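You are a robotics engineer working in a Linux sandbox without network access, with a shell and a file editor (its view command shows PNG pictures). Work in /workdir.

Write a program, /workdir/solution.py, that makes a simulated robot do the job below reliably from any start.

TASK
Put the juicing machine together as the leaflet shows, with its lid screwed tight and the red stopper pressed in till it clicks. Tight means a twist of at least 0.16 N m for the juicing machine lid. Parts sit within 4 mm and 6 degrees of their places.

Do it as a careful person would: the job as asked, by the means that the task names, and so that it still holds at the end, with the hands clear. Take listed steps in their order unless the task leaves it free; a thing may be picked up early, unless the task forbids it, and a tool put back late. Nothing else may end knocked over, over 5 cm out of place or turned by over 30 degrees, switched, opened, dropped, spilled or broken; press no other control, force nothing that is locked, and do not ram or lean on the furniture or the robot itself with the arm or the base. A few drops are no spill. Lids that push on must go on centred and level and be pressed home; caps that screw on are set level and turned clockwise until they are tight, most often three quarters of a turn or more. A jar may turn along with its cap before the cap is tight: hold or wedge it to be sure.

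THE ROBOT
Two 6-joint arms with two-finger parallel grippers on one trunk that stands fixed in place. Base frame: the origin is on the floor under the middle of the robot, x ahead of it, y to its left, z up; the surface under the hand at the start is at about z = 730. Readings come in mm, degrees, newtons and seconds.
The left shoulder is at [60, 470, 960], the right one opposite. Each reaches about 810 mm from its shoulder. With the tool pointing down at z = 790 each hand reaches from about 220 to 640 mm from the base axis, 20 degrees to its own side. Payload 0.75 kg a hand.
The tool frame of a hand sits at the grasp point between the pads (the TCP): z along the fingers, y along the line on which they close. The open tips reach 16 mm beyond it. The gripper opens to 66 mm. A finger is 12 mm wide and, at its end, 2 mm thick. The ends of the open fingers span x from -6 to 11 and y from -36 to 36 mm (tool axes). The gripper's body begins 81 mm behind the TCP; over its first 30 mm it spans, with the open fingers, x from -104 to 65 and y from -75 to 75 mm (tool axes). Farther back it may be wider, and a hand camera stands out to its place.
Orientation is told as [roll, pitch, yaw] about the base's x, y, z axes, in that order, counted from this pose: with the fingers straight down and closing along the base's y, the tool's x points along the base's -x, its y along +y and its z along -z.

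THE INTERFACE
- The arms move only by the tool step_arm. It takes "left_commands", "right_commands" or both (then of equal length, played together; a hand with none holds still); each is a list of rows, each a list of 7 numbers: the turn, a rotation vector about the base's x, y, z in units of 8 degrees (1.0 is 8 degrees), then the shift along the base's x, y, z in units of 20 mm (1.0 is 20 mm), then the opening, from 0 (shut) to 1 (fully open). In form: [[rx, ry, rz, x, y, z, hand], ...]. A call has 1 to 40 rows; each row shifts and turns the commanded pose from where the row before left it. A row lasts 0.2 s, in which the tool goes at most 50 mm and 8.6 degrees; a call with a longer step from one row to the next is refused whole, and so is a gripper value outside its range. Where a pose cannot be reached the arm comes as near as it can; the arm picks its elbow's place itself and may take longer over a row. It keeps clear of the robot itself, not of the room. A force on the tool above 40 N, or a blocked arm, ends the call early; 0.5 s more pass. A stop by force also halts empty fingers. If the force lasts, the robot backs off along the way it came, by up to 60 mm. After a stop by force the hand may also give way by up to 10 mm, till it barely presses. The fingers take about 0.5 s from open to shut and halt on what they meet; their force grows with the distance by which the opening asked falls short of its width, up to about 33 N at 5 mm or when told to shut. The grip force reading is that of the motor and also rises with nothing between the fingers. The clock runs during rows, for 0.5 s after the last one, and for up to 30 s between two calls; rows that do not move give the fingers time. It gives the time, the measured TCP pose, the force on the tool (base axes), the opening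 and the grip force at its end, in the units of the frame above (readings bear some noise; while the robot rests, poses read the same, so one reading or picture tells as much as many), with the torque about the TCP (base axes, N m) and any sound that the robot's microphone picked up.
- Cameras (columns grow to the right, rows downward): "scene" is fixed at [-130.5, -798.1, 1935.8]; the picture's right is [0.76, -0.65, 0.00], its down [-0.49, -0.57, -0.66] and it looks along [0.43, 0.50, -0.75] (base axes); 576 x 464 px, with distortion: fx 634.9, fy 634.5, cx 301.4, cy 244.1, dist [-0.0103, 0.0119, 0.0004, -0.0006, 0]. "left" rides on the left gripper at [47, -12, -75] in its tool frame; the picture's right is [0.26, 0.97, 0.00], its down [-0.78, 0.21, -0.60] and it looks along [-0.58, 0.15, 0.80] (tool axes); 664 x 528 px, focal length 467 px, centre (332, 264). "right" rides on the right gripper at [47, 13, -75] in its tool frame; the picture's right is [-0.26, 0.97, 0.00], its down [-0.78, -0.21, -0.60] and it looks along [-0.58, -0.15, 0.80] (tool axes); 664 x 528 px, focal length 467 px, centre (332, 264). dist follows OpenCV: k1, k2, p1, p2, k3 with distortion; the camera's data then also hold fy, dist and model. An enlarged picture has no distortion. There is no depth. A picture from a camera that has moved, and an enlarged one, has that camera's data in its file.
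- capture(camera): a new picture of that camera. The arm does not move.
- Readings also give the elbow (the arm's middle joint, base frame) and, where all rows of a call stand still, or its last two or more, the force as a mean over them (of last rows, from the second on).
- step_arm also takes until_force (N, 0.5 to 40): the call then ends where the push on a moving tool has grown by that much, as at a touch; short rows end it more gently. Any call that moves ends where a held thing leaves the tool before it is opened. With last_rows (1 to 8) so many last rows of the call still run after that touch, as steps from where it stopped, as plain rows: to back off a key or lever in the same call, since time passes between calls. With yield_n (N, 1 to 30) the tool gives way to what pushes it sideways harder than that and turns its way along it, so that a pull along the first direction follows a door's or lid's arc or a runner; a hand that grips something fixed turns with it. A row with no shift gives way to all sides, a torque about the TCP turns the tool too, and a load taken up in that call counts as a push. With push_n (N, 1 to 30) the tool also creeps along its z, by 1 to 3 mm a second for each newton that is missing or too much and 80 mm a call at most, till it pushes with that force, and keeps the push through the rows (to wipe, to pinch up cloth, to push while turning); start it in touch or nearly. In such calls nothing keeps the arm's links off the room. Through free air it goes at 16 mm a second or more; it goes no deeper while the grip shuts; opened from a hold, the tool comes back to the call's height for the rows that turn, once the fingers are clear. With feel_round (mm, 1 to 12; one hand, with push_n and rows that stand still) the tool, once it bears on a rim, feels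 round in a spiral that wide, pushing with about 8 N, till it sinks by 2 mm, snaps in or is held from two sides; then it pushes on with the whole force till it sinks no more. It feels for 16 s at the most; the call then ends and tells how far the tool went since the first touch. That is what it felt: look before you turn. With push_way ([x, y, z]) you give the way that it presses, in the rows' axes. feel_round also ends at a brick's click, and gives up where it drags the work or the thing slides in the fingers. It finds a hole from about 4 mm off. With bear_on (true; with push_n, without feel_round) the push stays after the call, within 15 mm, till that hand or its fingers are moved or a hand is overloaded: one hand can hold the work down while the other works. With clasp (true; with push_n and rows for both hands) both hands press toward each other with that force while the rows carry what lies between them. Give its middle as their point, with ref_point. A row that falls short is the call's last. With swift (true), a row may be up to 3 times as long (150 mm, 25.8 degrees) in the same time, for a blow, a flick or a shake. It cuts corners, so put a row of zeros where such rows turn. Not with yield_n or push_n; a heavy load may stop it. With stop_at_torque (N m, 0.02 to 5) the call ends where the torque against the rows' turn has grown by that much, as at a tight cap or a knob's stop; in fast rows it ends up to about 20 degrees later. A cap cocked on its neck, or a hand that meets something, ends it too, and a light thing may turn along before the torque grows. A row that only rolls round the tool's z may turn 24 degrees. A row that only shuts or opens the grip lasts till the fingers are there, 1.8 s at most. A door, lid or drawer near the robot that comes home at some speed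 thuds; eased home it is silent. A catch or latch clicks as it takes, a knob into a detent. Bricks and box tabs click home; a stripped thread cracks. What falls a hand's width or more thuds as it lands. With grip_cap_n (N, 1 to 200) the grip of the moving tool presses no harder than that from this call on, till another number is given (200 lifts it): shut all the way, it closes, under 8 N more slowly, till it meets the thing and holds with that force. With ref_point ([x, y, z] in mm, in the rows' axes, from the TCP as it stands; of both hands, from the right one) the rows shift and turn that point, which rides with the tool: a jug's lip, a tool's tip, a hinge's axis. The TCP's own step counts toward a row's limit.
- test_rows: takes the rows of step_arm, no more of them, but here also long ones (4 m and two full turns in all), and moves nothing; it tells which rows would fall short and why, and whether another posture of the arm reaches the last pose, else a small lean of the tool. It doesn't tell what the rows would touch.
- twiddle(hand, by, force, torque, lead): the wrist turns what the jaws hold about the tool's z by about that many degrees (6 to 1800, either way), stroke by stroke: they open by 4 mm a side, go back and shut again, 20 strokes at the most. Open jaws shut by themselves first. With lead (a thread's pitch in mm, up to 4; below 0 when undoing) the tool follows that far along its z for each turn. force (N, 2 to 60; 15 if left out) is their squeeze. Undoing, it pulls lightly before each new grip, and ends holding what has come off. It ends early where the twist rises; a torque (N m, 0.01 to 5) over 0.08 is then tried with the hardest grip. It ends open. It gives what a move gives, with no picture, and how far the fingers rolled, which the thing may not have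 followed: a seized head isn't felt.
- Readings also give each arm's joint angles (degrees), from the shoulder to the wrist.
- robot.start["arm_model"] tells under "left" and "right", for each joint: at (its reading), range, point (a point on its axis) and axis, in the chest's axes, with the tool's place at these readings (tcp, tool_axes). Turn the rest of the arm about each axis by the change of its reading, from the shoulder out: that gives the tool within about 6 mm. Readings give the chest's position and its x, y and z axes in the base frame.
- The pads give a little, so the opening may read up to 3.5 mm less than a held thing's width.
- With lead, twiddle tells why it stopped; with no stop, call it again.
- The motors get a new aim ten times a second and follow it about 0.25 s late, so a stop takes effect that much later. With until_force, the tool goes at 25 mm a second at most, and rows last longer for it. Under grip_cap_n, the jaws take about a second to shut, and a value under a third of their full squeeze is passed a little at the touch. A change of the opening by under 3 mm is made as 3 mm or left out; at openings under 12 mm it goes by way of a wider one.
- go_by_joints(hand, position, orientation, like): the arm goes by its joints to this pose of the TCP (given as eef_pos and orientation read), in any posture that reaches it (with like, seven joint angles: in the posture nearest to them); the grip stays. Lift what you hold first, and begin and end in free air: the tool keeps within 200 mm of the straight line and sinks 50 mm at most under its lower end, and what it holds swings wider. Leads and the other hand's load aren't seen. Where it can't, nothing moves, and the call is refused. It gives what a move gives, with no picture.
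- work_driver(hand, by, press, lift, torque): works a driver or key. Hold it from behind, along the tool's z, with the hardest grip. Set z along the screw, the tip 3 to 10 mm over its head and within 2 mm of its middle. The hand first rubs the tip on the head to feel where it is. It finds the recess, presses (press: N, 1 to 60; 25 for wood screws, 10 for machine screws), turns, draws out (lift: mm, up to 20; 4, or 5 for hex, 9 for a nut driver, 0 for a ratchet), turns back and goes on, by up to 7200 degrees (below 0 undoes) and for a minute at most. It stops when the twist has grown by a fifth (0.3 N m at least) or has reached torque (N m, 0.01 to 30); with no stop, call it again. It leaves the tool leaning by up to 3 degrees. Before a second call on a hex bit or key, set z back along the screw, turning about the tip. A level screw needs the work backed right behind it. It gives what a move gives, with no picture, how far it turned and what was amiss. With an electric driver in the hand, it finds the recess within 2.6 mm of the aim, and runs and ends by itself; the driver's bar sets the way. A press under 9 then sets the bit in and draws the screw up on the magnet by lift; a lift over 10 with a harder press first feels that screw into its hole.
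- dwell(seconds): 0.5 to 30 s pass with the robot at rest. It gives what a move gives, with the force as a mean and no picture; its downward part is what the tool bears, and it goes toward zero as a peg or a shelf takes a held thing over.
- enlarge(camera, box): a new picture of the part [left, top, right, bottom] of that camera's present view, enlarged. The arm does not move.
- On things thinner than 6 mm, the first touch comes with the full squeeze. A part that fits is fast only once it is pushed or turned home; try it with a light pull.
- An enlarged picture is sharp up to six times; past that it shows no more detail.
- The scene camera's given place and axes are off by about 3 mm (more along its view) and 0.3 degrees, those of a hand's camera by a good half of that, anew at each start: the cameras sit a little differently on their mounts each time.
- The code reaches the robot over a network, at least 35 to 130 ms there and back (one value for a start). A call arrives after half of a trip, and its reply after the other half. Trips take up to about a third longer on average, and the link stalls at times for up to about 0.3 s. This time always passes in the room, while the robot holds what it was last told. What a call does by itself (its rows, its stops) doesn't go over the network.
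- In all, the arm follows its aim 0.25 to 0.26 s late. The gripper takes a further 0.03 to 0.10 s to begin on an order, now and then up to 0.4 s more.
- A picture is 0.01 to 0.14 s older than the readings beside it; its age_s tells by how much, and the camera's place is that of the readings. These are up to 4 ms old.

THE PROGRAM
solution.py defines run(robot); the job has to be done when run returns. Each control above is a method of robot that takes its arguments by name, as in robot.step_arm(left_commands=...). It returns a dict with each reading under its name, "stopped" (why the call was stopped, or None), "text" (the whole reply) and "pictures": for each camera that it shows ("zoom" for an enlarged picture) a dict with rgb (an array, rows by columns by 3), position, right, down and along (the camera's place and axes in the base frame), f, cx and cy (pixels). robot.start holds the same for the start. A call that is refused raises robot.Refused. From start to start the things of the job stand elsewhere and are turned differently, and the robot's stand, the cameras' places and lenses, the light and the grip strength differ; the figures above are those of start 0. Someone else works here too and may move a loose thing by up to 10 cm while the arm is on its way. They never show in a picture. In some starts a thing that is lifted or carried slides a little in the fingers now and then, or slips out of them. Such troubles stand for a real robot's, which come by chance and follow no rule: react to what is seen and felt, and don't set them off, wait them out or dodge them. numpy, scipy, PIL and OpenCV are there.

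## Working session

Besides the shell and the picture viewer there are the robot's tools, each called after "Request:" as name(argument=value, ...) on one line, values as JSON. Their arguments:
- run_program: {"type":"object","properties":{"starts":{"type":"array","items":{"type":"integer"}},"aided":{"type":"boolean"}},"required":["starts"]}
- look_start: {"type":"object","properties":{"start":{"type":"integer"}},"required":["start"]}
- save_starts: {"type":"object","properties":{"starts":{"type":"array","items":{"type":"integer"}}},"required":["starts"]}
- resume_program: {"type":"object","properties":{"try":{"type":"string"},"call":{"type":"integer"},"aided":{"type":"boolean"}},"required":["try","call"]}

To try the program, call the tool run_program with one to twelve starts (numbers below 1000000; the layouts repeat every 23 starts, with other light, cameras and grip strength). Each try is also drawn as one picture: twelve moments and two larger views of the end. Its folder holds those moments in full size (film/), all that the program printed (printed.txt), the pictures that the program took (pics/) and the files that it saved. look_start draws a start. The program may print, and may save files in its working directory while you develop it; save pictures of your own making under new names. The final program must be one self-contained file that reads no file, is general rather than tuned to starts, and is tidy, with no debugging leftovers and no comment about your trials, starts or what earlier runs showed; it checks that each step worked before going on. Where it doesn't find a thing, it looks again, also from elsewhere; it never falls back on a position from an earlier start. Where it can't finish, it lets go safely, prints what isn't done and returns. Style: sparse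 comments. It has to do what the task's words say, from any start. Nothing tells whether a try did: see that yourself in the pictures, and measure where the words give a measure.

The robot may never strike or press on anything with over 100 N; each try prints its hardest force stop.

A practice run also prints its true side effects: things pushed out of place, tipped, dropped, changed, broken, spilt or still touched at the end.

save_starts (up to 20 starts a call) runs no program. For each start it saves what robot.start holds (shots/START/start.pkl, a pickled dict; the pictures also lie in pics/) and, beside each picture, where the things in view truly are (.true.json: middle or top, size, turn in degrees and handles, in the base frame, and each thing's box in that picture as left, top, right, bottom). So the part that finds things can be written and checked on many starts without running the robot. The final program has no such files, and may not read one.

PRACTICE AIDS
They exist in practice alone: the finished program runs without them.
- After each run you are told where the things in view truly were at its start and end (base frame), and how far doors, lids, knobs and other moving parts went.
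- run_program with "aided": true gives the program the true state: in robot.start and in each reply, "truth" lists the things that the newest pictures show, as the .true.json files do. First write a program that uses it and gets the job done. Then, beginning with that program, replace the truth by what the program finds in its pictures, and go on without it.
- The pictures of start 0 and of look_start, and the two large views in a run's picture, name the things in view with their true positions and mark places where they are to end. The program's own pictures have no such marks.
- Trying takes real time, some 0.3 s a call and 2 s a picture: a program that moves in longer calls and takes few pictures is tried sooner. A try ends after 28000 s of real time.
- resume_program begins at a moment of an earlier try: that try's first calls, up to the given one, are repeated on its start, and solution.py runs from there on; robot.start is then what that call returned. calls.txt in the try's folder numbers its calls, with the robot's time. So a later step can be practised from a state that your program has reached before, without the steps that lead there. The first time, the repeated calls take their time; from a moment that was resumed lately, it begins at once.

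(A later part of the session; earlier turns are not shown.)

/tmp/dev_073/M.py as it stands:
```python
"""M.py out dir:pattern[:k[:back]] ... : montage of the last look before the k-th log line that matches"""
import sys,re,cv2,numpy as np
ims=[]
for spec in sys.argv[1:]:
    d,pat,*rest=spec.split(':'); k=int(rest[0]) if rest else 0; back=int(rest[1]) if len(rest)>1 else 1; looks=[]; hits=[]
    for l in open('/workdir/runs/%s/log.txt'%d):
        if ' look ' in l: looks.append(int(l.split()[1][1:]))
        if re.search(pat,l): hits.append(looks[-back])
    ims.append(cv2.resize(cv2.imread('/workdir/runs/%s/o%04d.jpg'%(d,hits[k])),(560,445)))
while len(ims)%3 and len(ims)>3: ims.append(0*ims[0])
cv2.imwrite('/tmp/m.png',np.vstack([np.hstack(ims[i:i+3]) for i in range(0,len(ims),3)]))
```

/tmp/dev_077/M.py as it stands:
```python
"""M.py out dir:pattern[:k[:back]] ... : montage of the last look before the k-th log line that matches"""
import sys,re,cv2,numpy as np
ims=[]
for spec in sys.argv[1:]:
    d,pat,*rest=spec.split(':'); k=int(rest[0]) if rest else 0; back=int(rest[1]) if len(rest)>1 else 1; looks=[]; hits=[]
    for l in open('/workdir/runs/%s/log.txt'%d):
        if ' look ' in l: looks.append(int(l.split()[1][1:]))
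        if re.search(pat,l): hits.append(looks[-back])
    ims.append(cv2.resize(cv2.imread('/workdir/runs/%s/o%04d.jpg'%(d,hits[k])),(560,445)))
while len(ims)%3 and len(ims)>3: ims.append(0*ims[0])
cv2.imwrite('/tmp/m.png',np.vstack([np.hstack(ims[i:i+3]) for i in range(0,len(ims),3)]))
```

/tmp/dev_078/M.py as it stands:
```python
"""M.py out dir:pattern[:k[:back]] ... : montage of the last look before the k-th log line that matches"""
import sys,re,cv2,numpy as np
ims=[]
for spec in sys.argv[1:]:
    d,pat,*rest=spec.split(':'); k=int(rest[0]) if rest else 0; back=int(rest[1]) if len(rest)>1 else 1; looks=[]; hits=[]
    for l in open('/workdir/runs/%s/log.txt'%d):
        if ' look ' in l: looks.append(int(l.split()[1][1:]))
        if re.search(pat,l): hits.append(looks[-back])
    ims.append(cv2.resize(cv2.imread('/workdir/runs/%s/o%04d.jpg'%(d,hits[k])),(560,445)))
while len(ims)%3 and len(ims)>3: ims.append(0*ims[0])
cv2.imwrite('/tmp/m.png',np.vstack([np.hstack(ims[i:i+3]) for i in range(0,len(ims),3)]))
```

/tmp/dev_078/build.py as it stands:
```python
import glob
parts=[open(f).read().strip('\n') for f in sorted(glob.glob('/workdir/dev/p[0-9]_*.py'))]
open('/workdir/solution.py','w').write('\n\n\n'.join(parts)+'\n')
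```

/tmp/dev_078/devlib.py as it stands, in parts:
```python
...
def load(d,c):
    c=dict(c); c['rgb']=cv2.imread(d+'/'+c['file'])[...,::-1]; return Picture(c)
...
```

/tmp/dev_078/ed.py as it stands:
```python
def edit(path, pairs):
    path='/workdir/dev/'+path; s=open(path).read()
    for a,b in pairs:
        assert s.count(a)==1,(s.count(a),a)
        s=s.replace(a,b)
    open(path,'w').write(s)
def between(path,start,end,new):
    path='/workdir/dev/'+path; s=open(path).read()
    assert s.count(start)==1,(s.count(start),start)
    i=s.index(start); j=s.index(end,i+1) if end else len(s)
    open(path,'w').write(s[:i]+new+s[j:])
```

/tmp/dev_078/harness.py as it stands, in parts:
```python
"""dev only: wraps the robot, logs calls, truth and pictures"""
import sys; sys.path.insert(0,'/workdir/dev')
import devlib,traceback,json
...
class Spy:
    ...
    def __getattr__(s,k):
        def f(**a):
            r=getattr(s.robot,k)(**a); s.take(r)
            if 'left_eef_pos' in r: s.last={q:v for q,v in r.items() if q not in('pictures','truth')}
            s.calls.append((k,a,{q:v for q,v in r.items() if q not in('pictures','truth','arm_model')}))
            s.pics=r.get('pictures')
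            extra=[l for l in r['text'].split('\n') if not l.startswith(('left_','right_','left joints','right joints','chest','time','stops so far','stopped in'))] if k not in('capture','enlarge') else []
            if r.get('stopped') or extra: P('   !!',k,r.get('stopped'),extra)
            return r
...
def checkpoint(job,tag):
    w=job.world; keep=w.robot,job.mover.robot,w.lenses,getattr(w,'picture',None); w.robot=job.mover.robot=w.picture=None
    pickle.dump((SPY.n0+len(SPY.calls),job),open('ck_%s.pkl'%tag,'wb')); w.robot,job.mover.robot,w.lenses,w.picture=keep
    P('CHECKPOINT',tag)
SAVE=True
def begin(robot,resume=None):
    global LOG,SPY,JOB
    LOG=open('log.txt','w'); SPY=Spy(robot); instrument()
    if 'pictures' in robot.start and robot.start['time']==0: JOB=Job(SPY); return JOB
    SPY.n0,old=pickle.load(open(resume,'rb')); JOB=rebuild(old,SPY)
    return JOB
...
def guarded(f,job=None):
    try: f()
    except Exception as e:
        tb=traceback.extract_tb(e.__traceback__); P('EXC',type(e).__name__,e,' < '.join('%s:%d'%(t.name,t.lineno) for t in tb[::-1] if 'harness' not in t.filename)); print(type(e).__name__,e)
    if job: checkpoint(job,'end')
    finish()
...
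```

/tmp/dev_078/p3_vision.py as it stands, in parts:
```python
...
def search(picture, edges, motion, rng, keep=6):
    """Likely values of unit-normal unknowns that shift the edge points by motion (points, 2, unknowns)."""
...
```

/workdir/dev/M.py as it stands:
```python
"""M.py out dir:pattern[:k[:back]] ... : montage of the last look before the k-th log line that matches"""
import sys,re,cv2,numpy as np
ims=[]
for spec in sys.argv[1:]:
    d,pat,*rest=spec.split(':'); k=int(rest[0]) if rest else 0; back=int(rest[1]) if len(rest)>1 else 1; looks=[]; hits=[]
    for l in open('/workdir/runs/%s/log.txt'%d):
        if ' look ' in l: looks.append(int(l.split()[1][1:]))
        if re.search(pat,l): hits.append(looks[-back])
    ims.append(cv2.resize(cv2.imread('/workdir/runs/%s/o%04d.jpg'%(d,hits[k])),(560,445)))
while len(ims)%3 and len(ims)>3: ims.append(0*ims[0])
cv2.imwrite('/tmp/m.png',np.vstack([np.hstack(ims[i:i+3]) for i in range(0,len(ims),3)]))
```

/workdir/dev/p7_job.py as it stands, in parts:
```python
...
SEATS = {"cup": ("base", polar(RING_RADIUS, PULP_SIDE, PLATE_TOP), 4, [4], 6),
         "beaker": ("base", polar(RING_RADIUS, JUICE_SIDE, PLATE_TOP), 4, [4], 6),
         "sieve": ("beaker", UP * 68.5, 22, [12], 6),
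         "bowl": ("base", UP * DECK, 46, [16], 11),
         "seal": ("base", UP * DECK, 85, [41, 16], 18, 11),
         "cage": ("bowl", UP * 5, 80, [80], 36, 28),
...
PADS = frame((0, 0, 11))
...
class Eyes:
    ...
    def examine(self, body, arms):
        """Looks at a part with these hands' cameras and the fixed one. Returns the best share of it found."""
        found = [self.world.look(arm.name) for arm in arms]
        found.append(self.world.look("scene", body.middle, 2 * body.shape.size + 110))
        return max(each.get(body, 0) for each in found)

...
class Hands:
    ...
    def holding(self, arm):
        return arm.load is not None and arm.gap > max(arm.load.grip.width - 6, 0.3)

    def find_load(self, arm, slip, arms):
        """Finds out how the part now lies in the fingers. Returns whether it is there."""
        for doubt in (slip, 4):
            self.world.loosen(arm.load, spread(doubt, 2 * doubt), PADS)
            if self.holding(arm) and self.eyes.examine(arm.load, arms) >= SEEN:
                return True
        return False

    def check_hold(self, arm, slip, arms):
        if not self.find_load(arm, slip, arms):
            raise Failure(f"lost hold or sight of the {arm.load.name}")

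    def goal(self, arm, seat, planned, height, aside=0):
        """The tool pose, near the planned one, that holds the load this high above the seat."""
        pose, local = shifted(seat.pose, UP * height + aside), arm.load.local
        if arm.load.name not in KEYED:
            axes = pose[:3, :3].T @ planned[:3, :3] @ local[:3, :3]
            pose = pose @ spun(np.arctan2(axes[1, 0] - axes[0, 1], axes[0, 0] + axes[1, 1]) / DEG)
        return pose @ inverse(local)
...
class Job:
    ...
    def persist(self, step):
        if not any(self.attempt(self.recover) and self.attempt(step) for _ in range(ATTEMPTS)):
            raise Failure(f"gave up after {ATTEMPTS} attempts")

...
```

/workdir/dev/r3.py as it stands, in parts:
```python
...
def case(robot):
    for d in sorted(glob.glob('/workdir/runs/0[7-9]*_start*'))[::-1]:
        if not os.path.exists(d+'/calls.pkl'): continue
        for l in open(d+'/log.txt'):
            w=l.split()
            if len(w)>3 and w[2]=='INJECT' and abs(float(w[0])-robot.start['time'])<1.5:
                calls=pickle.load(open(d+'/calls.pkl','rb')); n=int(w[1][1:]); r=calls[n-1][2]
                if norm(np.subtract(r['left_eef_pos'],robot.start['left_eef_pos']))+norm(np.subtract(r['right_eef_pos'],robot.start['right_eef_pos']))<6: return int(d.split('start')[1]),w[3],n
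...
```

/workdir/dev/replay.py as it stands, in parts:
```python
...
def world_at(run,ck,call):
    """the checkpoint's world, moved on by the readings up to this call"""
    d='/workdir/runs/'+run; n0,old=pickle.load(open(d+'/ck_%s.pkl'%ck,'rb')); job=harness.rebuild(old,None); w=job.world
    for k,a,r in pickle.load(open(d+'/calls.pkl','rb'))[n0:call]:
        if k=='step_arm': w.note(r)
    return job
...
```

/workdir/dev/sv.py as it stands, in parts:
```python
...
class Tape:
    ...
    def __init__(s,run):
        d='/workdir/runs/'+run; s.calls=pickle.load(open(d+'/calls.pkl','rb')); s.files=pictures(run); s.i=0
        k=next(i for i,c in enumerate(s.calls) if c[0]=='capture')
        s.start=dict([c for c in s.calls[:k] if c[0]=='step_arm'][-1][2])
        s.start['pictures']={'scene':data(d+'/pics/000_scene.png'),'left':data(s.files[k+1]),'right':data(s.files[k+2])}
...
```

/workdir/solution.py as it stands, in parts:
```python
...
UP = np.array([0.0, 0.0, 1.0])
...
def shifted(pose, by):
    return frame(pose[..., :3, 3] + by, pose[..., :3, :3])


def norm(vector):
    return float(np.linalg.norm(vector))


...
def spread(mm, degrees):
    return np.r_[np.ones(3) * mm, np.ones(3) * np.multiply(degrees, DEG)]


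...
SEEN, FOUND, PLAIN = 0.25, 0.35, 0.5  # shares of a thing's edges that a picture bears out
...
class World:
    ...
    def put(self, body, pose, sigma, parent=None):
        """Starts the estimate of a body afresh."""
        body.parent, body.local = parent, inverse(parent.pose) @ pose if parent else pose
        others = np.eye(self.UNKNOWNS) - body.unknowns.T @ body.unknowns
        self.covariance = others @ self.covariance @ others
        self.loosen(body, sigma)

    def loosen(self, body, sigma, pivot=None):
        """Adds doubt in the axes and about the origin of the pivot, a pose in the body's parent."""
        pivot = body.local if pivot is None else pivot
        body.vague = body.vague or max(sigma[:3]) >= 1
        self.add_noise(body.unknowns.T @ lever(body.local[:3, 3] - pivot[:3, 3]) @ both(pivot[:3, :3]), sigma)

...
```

```bash
cd /workdir; head -c 100 solution.py; echo; grep -E "SAY|EXC|SPOT|TRUTH|PICK|refind|!!|cpu" runs/081_start227/log.txt | cut -c1-170 | head; echo; for p in "216 #141" "230 #126"; do set -- $p; echo == $1; grep -B22 -A14 "$2 SAY" runs/078_start$1/log.txt | grep -v -E " look |jaws" | cut -c1-165; done; echo == 223; grep -B6 -A8 "#319 *!!" runs/078_start223/log.txt | grep -v look | cut -c1-150
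```

```text
"""Assembles the juicing machine in the order of its leaflet.

Every part is a known shape whose edg
 581 #520   refind strainer 1.00 [ 399. -227.  773.] tilt 1 shares [0.68 0.  ] ev [(0.6, 0.94), (0.0, 0.0)] n [303, 0] | true [401.0, -227.0, 772.0] 0
 589 #524   SPOT strainer 0.65 ev 0.66/1.00 [ 400. -226.  771.] tilt 0 miss 2 true tilt 0 
 589 #525  PICK right strainer
 646 #577   TRUTH strainer: true in base [ 1.7 -0.8] z [145. 219.] tilt 0 yaw -1;
 646 #577 cpu 15 mem 241

== 216
 162 #113   free beaker 0.96 in base [ 127.6 -223.9] z 5.7 | true in base [ 128.5 -224. ] z [  5. 100.] tilt 0 yaw 2
 165 #115    reach right [ 1.  -1.  -0.9] [-0.3 -0.1  0.1]
 165 #117   free beaker 1.09 in base [ 127.5 -223.8] z 5.7 | true in base [ 128.5 -224. ] z [  5. 100.] tilt 0 yaw 2
 167 #118    reach right [0.9 0.6 0.9] [-0.1  0.  -0. ]
 170 #122   held beaker 1.17 in base [ 127.1 -227.6] z 33.3 F [ 0.6  0.6 -3.3] | true in base [ 128.7 -227. ] z [ 32. 128.] tilt 0 yaw 7
 170 #122  LOWER right
 183 #127   held beaker 0.61 in base [-111.2  -81.4] z 40.4 off 14.3 z 29.5 tilt 2.4 F [1.4 0.4 0.5] | true in base [-109.6  -87.2] z [ 24. 125.] tilt 3 yaw -177
 192 #134    reach right [-1.2  1.6  0.4] [ 0.2 -0.2  0.4]
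 192 #137   held beaker 0.31 in base [-102.9  -73.4] z 21.2 off 1.5 z 10.2 tilt 0.5 F [-0.8 -2.3  2.7] | true in base [-92.3 -77. ] z [ 10. 120.] tilt 10 yaw -177
 197 #141 SAY setback: the right hand meets something reach:227 < lower:401 < bring:729 < install:798 < next_part:858 < attempt:847
 198 #142  SET_ASIDE right
 209 #146   held beaker 0.83 in base [ 148.1 -390.3] z 10.7 F [-4.1  0.8  3. ] | true in base [ 147.2 -390.1] z [  2. 109.] tilt 6 yaw 2
 215 #150    reach right [-0.4 -0.6 -0.3] [-0.2 -0.7  0.1]
 216 #151    nudge right z 113.8 [ 1.5 -0.6  0.3] [0.2 0.1 0.1] [ 5.3  0.4 -2.1]
 217 #152    nudge right z 112.0 [ 1.3 -1.9 -1.2] [-0.5  0.4 -0.2] [ 5.8 -1.1 -0.3]
 218 #153    nudge right z 111.4 [-0.8 -1.9 -3.6] [-0.4  0.3 -0.3] [-4.   0.7  2.9]
 219 #154    nudge right z 109.8 [-2.7 -3.9 -4.9] [-0.3  1.4 -0.7] [ 4.7  1.6 10.9]
 220 #155    nudge right z 109.9 [-2.3 -3.9 -8. ] [-0.2  1.  -0.6] [-3.3 -0.1  7.2]
 221 #156  RELEASE right
 224 #158 INSTALL beaker
 224 #158   pull [-30.  52.   0.] 29.1 base [370.7 -46.3 730. ] -4.2 true [370. -45.] -4.0 [array([-0.4,  0.2,  0.5]), array([ 1.1,  0.5, -2.4])]
== 230
 139 #102  WATCH left beaker
 144 #104  PICK right beaker
 144 #104  APPROACH right beaker
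 149 #107   free beaker 0.88 in base [ 134.3 -166.6] z 5.7 | true in base [ 136.2 -165.4] z [  5. 100.] tilt 0 yaw 8
 153 #109    reach right [-1.2 -0.3  0.4] [ 0.1  0.1 -0.1]
 153 #111   free beaker 0.90 in base [ 134.3 -166.4] z 5.5 | true in base [ 136.2 -165.4] z [  5. 100.] tilt 0 yaw 8
 156 #113    reach right [ 0.5 -0.2  0.1] [-0.2  0.4  0.1]
 159 #117   held beaker 0.95 in base [ 135.3 -168.3] z 33.1 F [ 0.1  0.  -3.7] | true in base [ 137.5 -167.3] z [ 32. 128.] tilt 0 yaw 4
 159 #117  LOWER right
 167 #121   held beaker 0.41 in base [-105.5  -83.3] z 39.7 off 11.6 z 28.7 tilt 1.3 F [-2.4 -2.9 -0.9] | true in base [-105.4  -84.3] z [ 21. 120.] tilt 2 yaw -136
 174 #126 SAY setback: the right hand meets something reach:227 < lower:399 < bring:729 < install:798 < next_part:858 < attempt:847
 175 #127  SET_ASIDE right
 182 #130   held beaker 0.99 in base [ -86.6 -218.5] z 8.4 F [ 2.9  2.1 -2.2] | true in base [ -84.5 -218.7] z [  7. 104.] tilt 1 yaw 108
 185 #132    reach right [ 0.8 -0.5  0.5] [-0.2  0.2  0.1]
 186 #133    nudge right z 102.6 [-0.7  0.  -0.7] [-0.5  0.4 -0.1] [0.3 0.5 0.7]
 187 #134    nudge right z 99.3 [-0.4  0.1 -0.4] [-0.1 -0.  -0.1] [-1.6 -1.8  0.4]
 188 #135    nudge right z 98.2 [-2.  -0.3 -2.3] [-0.6  0.7 -0.1] [3.1 1.6 9.3]
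 188 #136    nudge right z 98.1 [-2.9 -1.2 -5.2] [-0.6  0.7 -0. ] [-2.6 -3.  17.4]
 190 #137  RELEASE right
 193 #139 INSTALL beaker
 193 #139   pull [-22.  67.   0.] 18.3 base [369.1 -47.8 729.7] -7.8 true [364. -45.] -8.0 [array([-0.3,  0.7,  0.3]), array([ 0.3, -0.4, -2.7])]
 193 #139   pull [3. 4. 0.] 0.7 base [369.1 -47.8 729.7] -7.8 true [364. -45.] -8.0 [array([-0.3,  0.7,  0.3]), array([ 0.3, -0.4, -2.7])]
== 223
 369 #313    strain -4.5 z 189.0 [-0.5 -0.9] [-1.9  1.9  2.6]
 370 #314    strain -6.0 z 186.2 [0.8 0.1] [ 0.8 -2.5  3.4]
 372 #315    strain -7.5 z 184.4 [0.8 0.4] [-1.   0.1  8.3]
 373 #316    strain -9.0 z 181.1 [0.8 0.6] [-2.5  0.6 10.6]
 374 #317    strain -10.5 z 178.5 [0.5 0.6] [-0.2 -1.6 14. ]
 375 #318    strain -12.0 z 178.0 [0.5 0.9] [-0.1 -1.3 20. ]
 376 #319    !! step_arm stopped in row 3 (left hand): the force on the tool passed its limit at 40 N (the readings are from after the stop); the comm
 376 #319    strain -13.5 z 174.4 [0.9 0.9] [ 0.6 -2.   3.7]
 380 #321  LOCATE seal
 380 #324   free seal 0.75 in base [-0.2  0.5] z 140.3 off 0.6 z 0.3 tilt 0.5 | true in base [1.6 0.4] z [140. 159.] tilt 0 yaw 128
 380 #324  PRESS seal
 380 #324  WATCH right seal
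```

```bash
cd /workdir; grep -E "#12[0-7] +look" runs/078_start216/log.txt | cut -c1-150; grep -E "#1(1[6-9]|2[01]) +look" runs/078_start230/log.txt | cut -c1-150; python3 dev/M.py "078_start216:#127 +held:0:3" "078_start216:#127 +held:0:2" "078_start216:#127 +held:0:1" "078_start230:#121 +held:0:3" "078_start230:#121 +held:0:2" "078_start230:#121 +held:0:1"; python3 - <<'EOF'
import re,glob,collections,numpy as np
S=collections.defaultdict(list)
for d in sorted(glob.glob('/workdir/runs/0[5-8]*_start*')):
    if d.split('/')[-1][:3] in ('066','067','068','069','070','071','072','073','074','075','076'): continue
    try: L=open(d+'/log.txt').read().split('\n')
    except: continue
    for l in L:
        m=re.search(r'(#\d+) +held (\w+) ([\d.]+) in base \[(.*?)\] z (\S+) off.*true in base \[(.*?)\] z \[ *(\S+) +(\S+?) *\] tilt (\d+)',l)
        if not m or m[2]=='stopper': continue
        H=dict(cup=95,beaker=95,sieve=31,bowl=85,seal=19,cage=62,strainer=74,auger=80,lid=81,hopper=44,pusher=90)[m[2]]
        dz=(float(m[7])+float(m[8]))/2-H/2-float(m[5]); S[m[2]].append((float(m[3]),dz))
        if abs(dz)>4: print(d.split('/')[-1],m[1],m[2],m[3],'dz %.0f'%dz,'tilt',m[9])
for n,v in S.items(): v=np.array(v); print(n,len(v),'share pct',np.percentile(v[abs(v[:,1])<3,0],[0.5,5,50]).round(2))
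EOF
```

```text
 170 #121     look right cage:62 right:81 beake:117
 170 #122     look scene base:64 beake:72 sieve:64 cage:56 strai:71 stopp:8 right:48
 183 #125     look right base:0 beake:61
 183 #126     look left base:47 beake:37 cup:63 sieve:64 seal:8 strai:60 right:34
 183 #127     look scene base:24 beake:12 cup:46 right:28
 159 #116     look right sieve:84 right:38 beake:95
 159 #117     look scene base:43 beake:74 sieve:76 seal:24 cage:63 strai:66 right:48
 167 #119     look right base:28 cup:60 right:2 beake:41
 167 #120     look left base:0 beake:0 cup:0 sieve:0 right:0
 167 #121     look scene base:44 beake:30 cup:62 stopp:54
052_start111 #352 seal 0.00 dz 18 tilt 11
052_start111 #355 seal 0.39 dz 5 tilt 11
052_start117 #595 seal 0.31 dz 8 tilt 4
055_start106 #527 auger 0.34 dz -5 tilt 0
055_start127 #148 cup 0.53 dz -13 tilt 3
077_start216 #75 cup 0.87 dz -32 tilt 0
077_start216 #81 cup 0.87 dz -16 tilt 0
077_start216 #95 cup 0.87 dz -10 tilt 0
077_start216 #99 cup 0.86 dz -18 tilt 0
077_start216 #113 cup 0.88 dz -10 tilt 0
077_start216 #118 cup 0.88 dz -18 tilt 0
077_start216 #130 cup 0.88 dz -7 tilt 0
077_start216 #156 beaker 0.77 dz -28 tilt 0
077_start216 #160 beaker 0.79 dz -11 tilt 0
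077_start217 #78 cup 0.91 dz -30 tilt 0
077_start217 #84 cup 0.87 dz -17 tilt 0
077_start217 #98 cup 0.92 dz -7 tilt 0
077_start217 #125 beaker 0.60 dz -27 tilt 0
077_start217 #131 beaker 0.63 dz -11 tilt 0
078_start216 #127 beaker 0.61 dz -13 tilt 3
078_start227 #502 strainer 0.00 dz -35 tilt 73
078_start227 #505 strainer 0.12 dz -20 tilt 73
078_start230 #121 beaker 0.41 dz -17 tilt 2
cup 288 share pct [0.   0.49 0.73]
beaker 197 share pct [0.58 0.69 0.94]
sieve 200 share pct [0.6  0.63 0.72]
bowl 271 share pct [0.54 0.62 0.75]
seal 303 share pct [0.46 0.51 0.69]
cage 266 share pct [0.46 0.54 0.64]
strainer 229 share pct [0.5  0.54 0.62]
auger 193 share pct [0.55 0.59 0.75]
lid 197 share pct [0.54 0.58 0.65]
hopper 207 share pct [0.49 0.55 0.69]
pusher 213 share pct [0.51 0.59 0.69]
```

View /tmp/m.png

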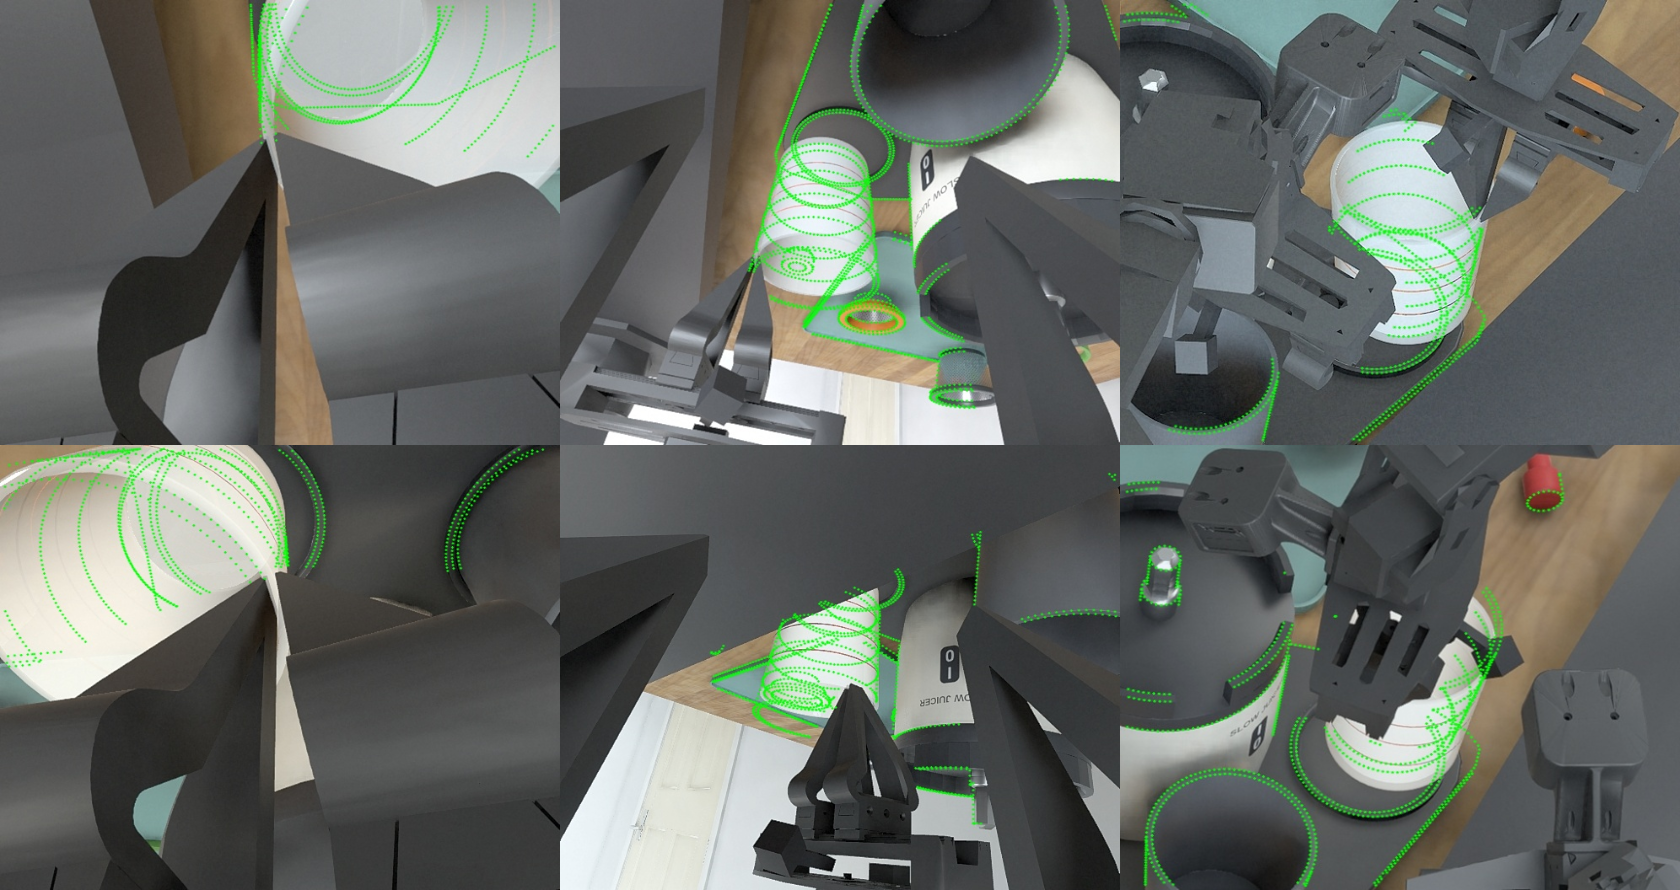

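```bash
cd /workdir; cat > /tmp/e.py <<'EOF'
import sys; sys.path.insert(0,'/workdir/dev')
from ed import *
between('p7_job.py','    def find_load(self','    def check_hold(','''    def find_load(self, arm, slip, arms):
        """Finds out how the part now lies in the fingers, where it may have slid down. Returns whether it is there."""
        world, body, start = self.world, arm.load, arm.load.pose

        def share(drop):
            world.put(body, shifted(start, -UP * drop), np.zeros(6), arm)
            world.loosen(body, spread(3, 6), PADS)
            return self.eyes.examine(body, arms)

        if not self.holding(arm):
            return False
        world.loosen(body, spread(slip, 2 * slip), PADS)
        found = self.eyes.examine(body, arms)
        if found < (PLAIN / np.sqrt(body.shape.contrast) if slip > 1 else SEEN):
            found = share(max((0, 7, 14), key=lambda drop: share(drop) - 0.01 * drop))
        return found >= SEEN

''')
EOF
python3 /tmp/e.py; python3 dev/build.py; grep "CHECKPOINT cup" runs/078_start{216,230}/log.txt; cat > dev/r4.py <<'EOF'
"""practice only: installs the next part from the checkpoint of an earlier try at which the run is resumed"""
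import sys; sys.path.insert(0,'/workdir/dev')
from harness import *
def case(robot):
    for d in sorted(glob.glob('/workdir/runs/0[7-9]*_start*'))[::-1]:
        if not os.path.exists(d+'/calls.pkl'): continue
        for l in open(d+'/log.txt'):
            w=l.split()
            if len(w)>3 and w[2]=='CHECKPOINT' and w[3] in SEATS and abs(float(w[0])-robot.start['time'])<1.5:
                f=d+'/ck_%s.pkl'%w[3]; old=pickle.load(open(f,'rb'))[1]
                if sum(norm(a.read[:3,3]-robot.start[n+'_eef_pos']) for n,a in old.arms.items())<6: return f,w[3]
def run(robot):
    f,name=case(robot); job=begin(robot,f); job.todo=job.todo[job.todo.index(name)+1:]
    guarded(lambda:job.persist(job.next_part),job)
EOF
cp dev/r4.py solution.py
```

```text
runs/078_start216/log.txt: 145 #105 CHECKPOINT cup
runs/078_start230/log.txt: 133 #99 CHECKPOINT cup
```

```bash
cd /workdir && ls dev && head -50 solution.py && wc -l dev/p*.py
```

```text
C.py
D.py
D.sh
L.sh
M.py
R.py
S.sh
T.py
V.py
__pycache__
build.py
c1.py
c2.py
c3.py
c4.py
c5.py
c6.py
c7.py
c8.py
c9.py
d1.py
d2.py
d3.py
d4.py
d5.py
devlib.py
dry.py
dryall.sh
e1.py
e2.py
e3.py
e4.py
ed.py
f0.py
f1.py
f2.py
f3.py
f4.py
g1.py
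g2.py
g3.py
harness.py
l1.py
old_p7.txt
p1_geometry.py
p2_shapes.py
p3_vision.py
p4_world.py
p5_motion.py
p6_find.py
p7_job.py
r1.py
r2.py
r3.py
r4.py
replay.py
resid.sh
s1.py
sol_full.py
sv.py
t1.py
t2.py
t3.py
t4.py
x0.py
"""practice only: installs the next part from the checkpoint of an earlier try at which the run is resumed"""
import sys; sys.path.insert(0,'/workdir/dev')
from harness import *
def case(robot):
    for d in sorted(glob.glob('/workdir/runs/0[7-9]*_start*'))[::-1]:
        if not os.path.exists(d+'/calls.pkl'): continue
        for l in open(d+'/log.txt'):
            w=l.split()
            if len(w)>3 and w[2]=='CHECKPOINT' and w[3] in SEATS and abs(float(w[0])-robot.start['time'])<1.5:
                f=d+'/ck_%s.pkl'%w[3]; old=pickle.load(open(f,'rb'))[1]
                if sum(norm(a.read[:3,3]-robot.start[n+'_eef_pos']) for n,a in old.arms.items())<6: return f,w[3]
def run(robot):
    f,name=case(robot); job=begin(robot,f); job.todo=job.todo[job.todo.index(name)+1:]
    guarded(lambda:job.persist(job.next_part),job)
   255 dev/p1_geometry.py
   100 dev/p2_shapes.py
   172 dev/p3_vision.py
   273 dev/p4_world.py
   267 dev/p5_motion.py
   160 dev/p6_find.py
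   906 dev/p7_job.py
  2133 total
```

Request:
resume_program(try="078_start230", call=99, aided=true)

```text
start 230: the program ran to its end; ended at 180 s after 50 calls; force stops 0; side effects: none; picture: runs/082_start230/film.png
truly, at the start (base frame, mm): juicing machine base middle [484.0, -5.0, 823.0], turned -84.0 degrees; pulp cup middle [399.0, -449.0, 782.0], turned 63.0 degrees; juice beaker middle [476.0, -228.0, 782.0], turned -90.0 degrees; froth sieve middle [392.0, -329.0, 750.0], turned -90.0 degrees; juicing bowl middle [564.0, 390.0, 777.0], turned -87.0 degrees; shaft seal middle [484.0, -332.0, 744.0], turned -49.0 degrees; wiper cage middle [601.0, -253.0, 766.0], turned -90.0 degrees; strainer basket middle [602.0, -403.0, 772.0], turned -90.0 degrees; juicing auger middle [477.0, 229.0, 775.0], turned -87.0 degrees; feed hopper middle [602.0, 236.0, 757.0], turned -87.0 degrees; food pusher middle [359.0, 240.0, 780.0], turned 98.0 degrees; juicing machine lid middle [398.0, 388.0, 775.0], turned -87.0 degrees; spout stopper middle [255.0, -331.0, 741.0], turned -58.0 degrees; juicing machine fittings tray middle [502.0, -328.0, 734.0], turned -90.0 degrees; juicing machine parts tray middle [494.0, 320.0, 734.0], turned -87.0 degrees
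truly, at the end (base frame, mm): juicing machine base middle [327.0, -40.0, 823.0], turned -98.0 degrees; pulp cup middle [273.0, 40.0, 789.0], turned 4.0 degrees; juice beaker middle [255.0, -101.0, 789.0], turned -100.0 degrees; froth sieve middle [392.0, -329.0, 750.0], turned -90.0 degrees; juicing bowl middle [564.0, 390.0, 777.0], turned -87.0 degrees; shaft seal middle [484.0, -332.0, 744.0], turned -49.0 degrees; wiper cage middle [601.0, -253.0, 766.0], turned -90.0 degrees; strainer basket middle [602.0, -403.0, 772.0], turned -90.0 degrees; juicing auger middle [477.0, 229.0, 775.0], turned -87.0 degrees; feed hopper middle [602.0, 236.0, 757.0], turned -87.0 degrees; food pusher middle [359.0, 240.0, 780.0], turned 98.0 degrees; juicing machine lid middle [398.0, 388.0, 775.0], turned -87.0 degrees; spout stopper middle [255.0, -331.0, 741.0], turned -58.0 degrees; juicing machine fittings tray middle [502.0, -328.0, 734.0], turned -90.0 degrees
```

Request:
resume_program(try="078_start216", call=105, aided=true)

```text
start 216: the program ran to its end; ended at 225 s after 64 calls; force stops 0; side effects: none; picture: runs/083_start216/film.png
truly, at the start (base frame, mm): juicing machine base middle [460.0, -40.0, 823.0], turned -88.0 degrees; pulp cup middle [478.0, -476.0, 782.0], turned -92.0 degrees; juice beaker middle [483.0, -277.0, 782.0], turned -92.0 degrees; froth sieve middle [396.0, -374.0, 750.0], turned -92.0 degrees; juicing bowl middle [558.0, 369.0, 777.0], turned -88.0 degrees; shaft seal middle [270.0, -305.0, 740.0], turned -28.0 degrees; wiper cage middle [608.0, -305.0, 766.0], turned -92.0 degrees; strainer basket middle [617.0, -498.0, 772.0], turned 20.0 degrees; juicing auger middle [468.0, 210.0, 775.0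], turned -88.0 degrees; feed hopper middle [593.0, 214.0, 757.0], turned -88.0 degrees; food pusher middle [364.0, 226.0, 780.0], turned -88.0 degrees; juicing machine lid middle [392.0, 370.0, 775.0], turned -88.0 degrees; spout stopper middle [479.0, -348.0, 746.0], turned -13.0 degrees; juicing machine fittings tray middle [506.0, -377.0, 734.0], turned -92.0 degrees
truly, at the end (base frame, mm): juicing machine base middle [333.0, -42.0, 823.0], turned -94.0 degrees; pulp cup middle [272.0, 35.0, 789.0], turned 25.0 degrees; juice beaker middle [264.0, -109.0, 789.0], turned -177.0 degrees; froth sieve middle [396.0, -374.0, 750.0], turned -92.0 degrees; juicing bowl middle [558.0, 369.0, 777.0], turned -88.0 degrees; shaft seal middle [270.0, -305.0, 740.0], turned -28.0 degrees; wiper cage middle [608.0, -305.0, 766.0], turned -92.0 degrees; strainer basket middle [617.0, -498.0, 772.0], turned 20.0 degrees; juicing auger middle [468.0, 210.0, 775.0], turned -88.0 degrees; feed hopper middle [593.0, 214.0, 757.0], turned -88.0 degrees; food pusher middle [364.0, 226.0, 780.0], turned -88.0 degrees; juicing machine lid middle [392.0, 370.0, 775.0], turned -88.0 degrees; spout stopper middle [479.0, -345.0, 746.0], turned 78.0 degrees; juicing machine fittings tray middle [506.0, -377.0, 734.0], turned -92.0 degrees; juicing machine parts tray middle [487.0, 301.0, 734.0], turned -88.0 degrees
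```

```bash
cd /workdir && for d in runs/082_start230 runs/083_start216; do echo == $d; grep -E "held|meets|Setback|SETBACK|slid" $d/log.txt | cut -c1-220 | head -20; cat $d/printed.txt | head -5; done; echo; for d in runs/078_start230 runs/078_start216; do echo == $d; grep -E "held beaker|meets" $d/log.txt | cut -c1-220 | head -10; done
```

```text
== runs/082_start230
 159 #118   held beaker 0.59 in base [ 134.3 -165.1] z 28.3 F [ 1.8  1.1 -3. ] | true in base [ 138.2 -165.2] z [ 24. 120.] tilt 0 yaw 7
 159 #120   held beaker 0.76 in base [ 134.7 -165.3] z 26.9 F [ 1.8  1.1 -3. ] | true in base [ 138.2 -165.2] z [ 24. 120.] tilt 0 yaw 7
 159 #122   held beaker 0.92 in base [ 135.  -165.8] z 25.7 F [ 1.8  1.1 -3. ] | true in base [ 138.2 -165.2] z [ 24. 120.] tilt 0 yaw 7
 159 #124   held beaker 0.86 in base [ 135.1 -165.8] z 25.6 F [ 1.8  1.1 -3. ] | true in base [ 138.2 -165.2] z [ 24. 120.] tilt 0 yaw 7
 159 #126   held beaker 0.90 in base [ 135.1 -165.6] z 26.1 F [ 1.8  1.1 -3. ] | true in base [ 138.2 -165.2] z [ 25. 120.] tilt 0 yaw 7
 166 #130   held beaker 0.95 in base [-107.9  -83.6] z 37.0 off 12.8 z 26.0 tilt 0.5 F [-1.4 -2.6  0. ] | true in base [-105.6  -83.3] z [ 36. 132.] tilt 1 yaw -1
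 169 #135   held beaker 0.94 in base [-101.3  -72.4] z 22.3 off 1.3 z 11.3 tilt 0.1 F [-0.1  1.   0.8] | true in base [-98.9 -73.3] z [ 21. 116.] tilt 0 yaw -1
 176 #144   held beaker 1.14 in base [-102.9  -70.2] z 11.9 off 2.0 z 0.9 tilt 0.4 F [ 0.  -0.9 -1.6] | true in base [-100.3  -70.4] z [ 11. 106.] tilt 0 yaw -2
== runs/083_start216
 170 #122   held beaker 1.19 in base [ 126.7 -227.1] z 33.7 F [ 0.2  1.1 -3.6] | true in base [ 128.7 -227. ] z [ 32. 129.] tilt 1 yaw 7
 174 #123    !! step_arm stopped in row 7 (right hand): the held thing left the tool; the commanded pose is now the measured one []
 174 #123 SAY setback: the right arm was stopped in row 7 (right hand): the held thing left the tool; the commanded pose is now the measured one check:246 < travel:241 < lower:402 < bring:743 < install:812 < next_part:87
 205 #147   held beaker 0.82 in base [ 123.  -204.9] z 32.4 F [ 1.3  0.5 -2.8] | true in base [ 124.2 -205.2] z [ 31. 127.] tilt 0 yaw -5
 210 #151   held beaker 0.93 in base [-106.8  -83.5] z 42.0 off 11.8 z 31.0 tilt 0.8 F [ 0.3 -3.1 -0.4] | true in base [-105.8  -84. ] z [ 41. 137.] tilt 1 yaw -82
 213 #155   held beaker 0.91 in base [-104.1  -71.7] z 22.4 off 1.6 z 11.5 tilt 0.5 F [-1.2 -2.9  0.2] | true in base [-103.7  -71.8] z [ 22. 117.] tilt 0 yaw -82
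 220 #164   held beaker 0.89 in base [-102.3  -71.3] z 11.3 off 1.3 z 0.3 tilt 0.8 F [-0.5  1.6 -1.3] | true in base [-101.7  -71.6] z [ 11. 107.] tilt 0 yaw -83

== runs/078_start230
 159 #117   held beaker 0.95 in base [ 135.3 -168.3] z 33.1 F [ 0.1  0.  -3.7] | true in base [ 137.5 -167.3] z [ 32. 128.] tilt 0 yaw 4
 167 #121   held beaker 0.41 in base [-105.5  -83.3] z 39.7 off 11.6 z 28.7 tilt 1.3 F [-2.4 -2.9 -0.9] | true in base [-105.4  -84.3] z [ 21. 120.] tilt 2 yaw -136
 174 #126 SAY setback: the right hand meets something reach:227 < lower:399 < bring:729 < install:798 < next_part:858 < attempt:847
 182 #130   held beaker 0.99 in base [ -86.6 -218.5] z 8.4 F [ 2.9  2.1 -2.2] | true in base [ -84.5 -218.7] z [  7. 104.] tilt 1 yaw 108
 219 #158   held beaker 1.04 in base [ -81.2 -207.5] z 31.7 F [-0.2  0.5 -3.4] | true in base [ -80.1 -206.9] z [ 31. 127.] tilt 1 yaw 116
 231 #163   held beaker 1.06 in base [-108.8  -84.1] z 38.2 off 14.3 z 27.2 tilt 0.8 F [ 0.3 -0.3  1.6] | true in base [-106.4  -84.4] z [ 36. 133.] tilt 1 yaw -86
 235 #169   held beaker 1.05 in base [-101.7  -71.5] z 22.1 off 0.5 z 11.1 tilt 1.0 F [-0.7 -3.  -0.5] | true in base [-99.2 -71.3] z [ 20. 117.] tilt 1 yaw -87
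 242 #178   held beaker 1.00 in base [-102.6  -70.8] z 13.3 off 1.8 z 2.3 tilt 0.9 F [-1.3 -0.7 -0.9] | true in base [-100.2  -71.4] z [ 11. 107.] tilt 0 yaw -87
== runs/078_start216
 170 #122   held beaker 1.17 in base [ 127.1 -227.6] z 33.3 F [ 0.6  0.6 -3.3] | true in base [ 128.7 -227. ] z [ 32. 128.] tilt 0 yaw 7
 183 #127   held beaker 0.61 in base [-111.2  -81.4] z 40.4 off 14.3 z 29.5 tilt 2.4 F [1.4 0.4 0.5] | true in base [-109.6  -87.2] z [ 24. 125.] tilt 3 yaw -177
 192 #137   held beaker 0.31 in base [-102.9  -73.4] z 21.2 off 1.5 z 10.2 tilt 0.5 F [-0.8 -2.3  2.7] | true in base [-92.3 -77. ] z [ 10. 120.] tilt 10 yaw -177
 197 #141 SAY setback: the right hand meets something reach:227 < lower:401 < bring:729 < install:798 < next_part:858 < attempt:847
 209 #146   held beaker 0.83 in base [ 148.1 -390.3] z 10.7 F [-4.1  0.8  3. ] | true in base [ 147.2 -390.1] z [  2. 109.] tilt 6 yaw 2
 248 #176   held beaker 0.86 in base [ 146.1 -386. ] z 33.4 F [ 0.9 -0.4 -2.8] | true in base [ 145.9 -386.1] z [ 32. 128.] tilt 0 yaw -1
 254 #180   held beaker 0.85 in base [-107.9  -86.9] z 38.3 off 15.9 z 27.4 tilt 0.4 F [-2.2 -3.4 -0.3] | true in base [-107.6  -87.1] z [ 38. 133.] tilt 0 yaw 10
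 258 #185   held beaker 0.85 in base [-102.7  -71.6] z 21.3 off 0.5 z 10.3 tilt 0.2 F [ 0.3  0.9 -0.3] | true in base [-101.6  -72.6] z [ 20. 116.] tilt 1 yaw 10
 269 #198   held beaker 0.84 in base [-103.3  -69.9] z 12.6 off 1.8 z 1.6 tilt 0.4 F [-1.5 -2.8 -1.6] | true in base [-102.7  -70.7] z [ 12. 108.] tilt 1 yaw 10
```

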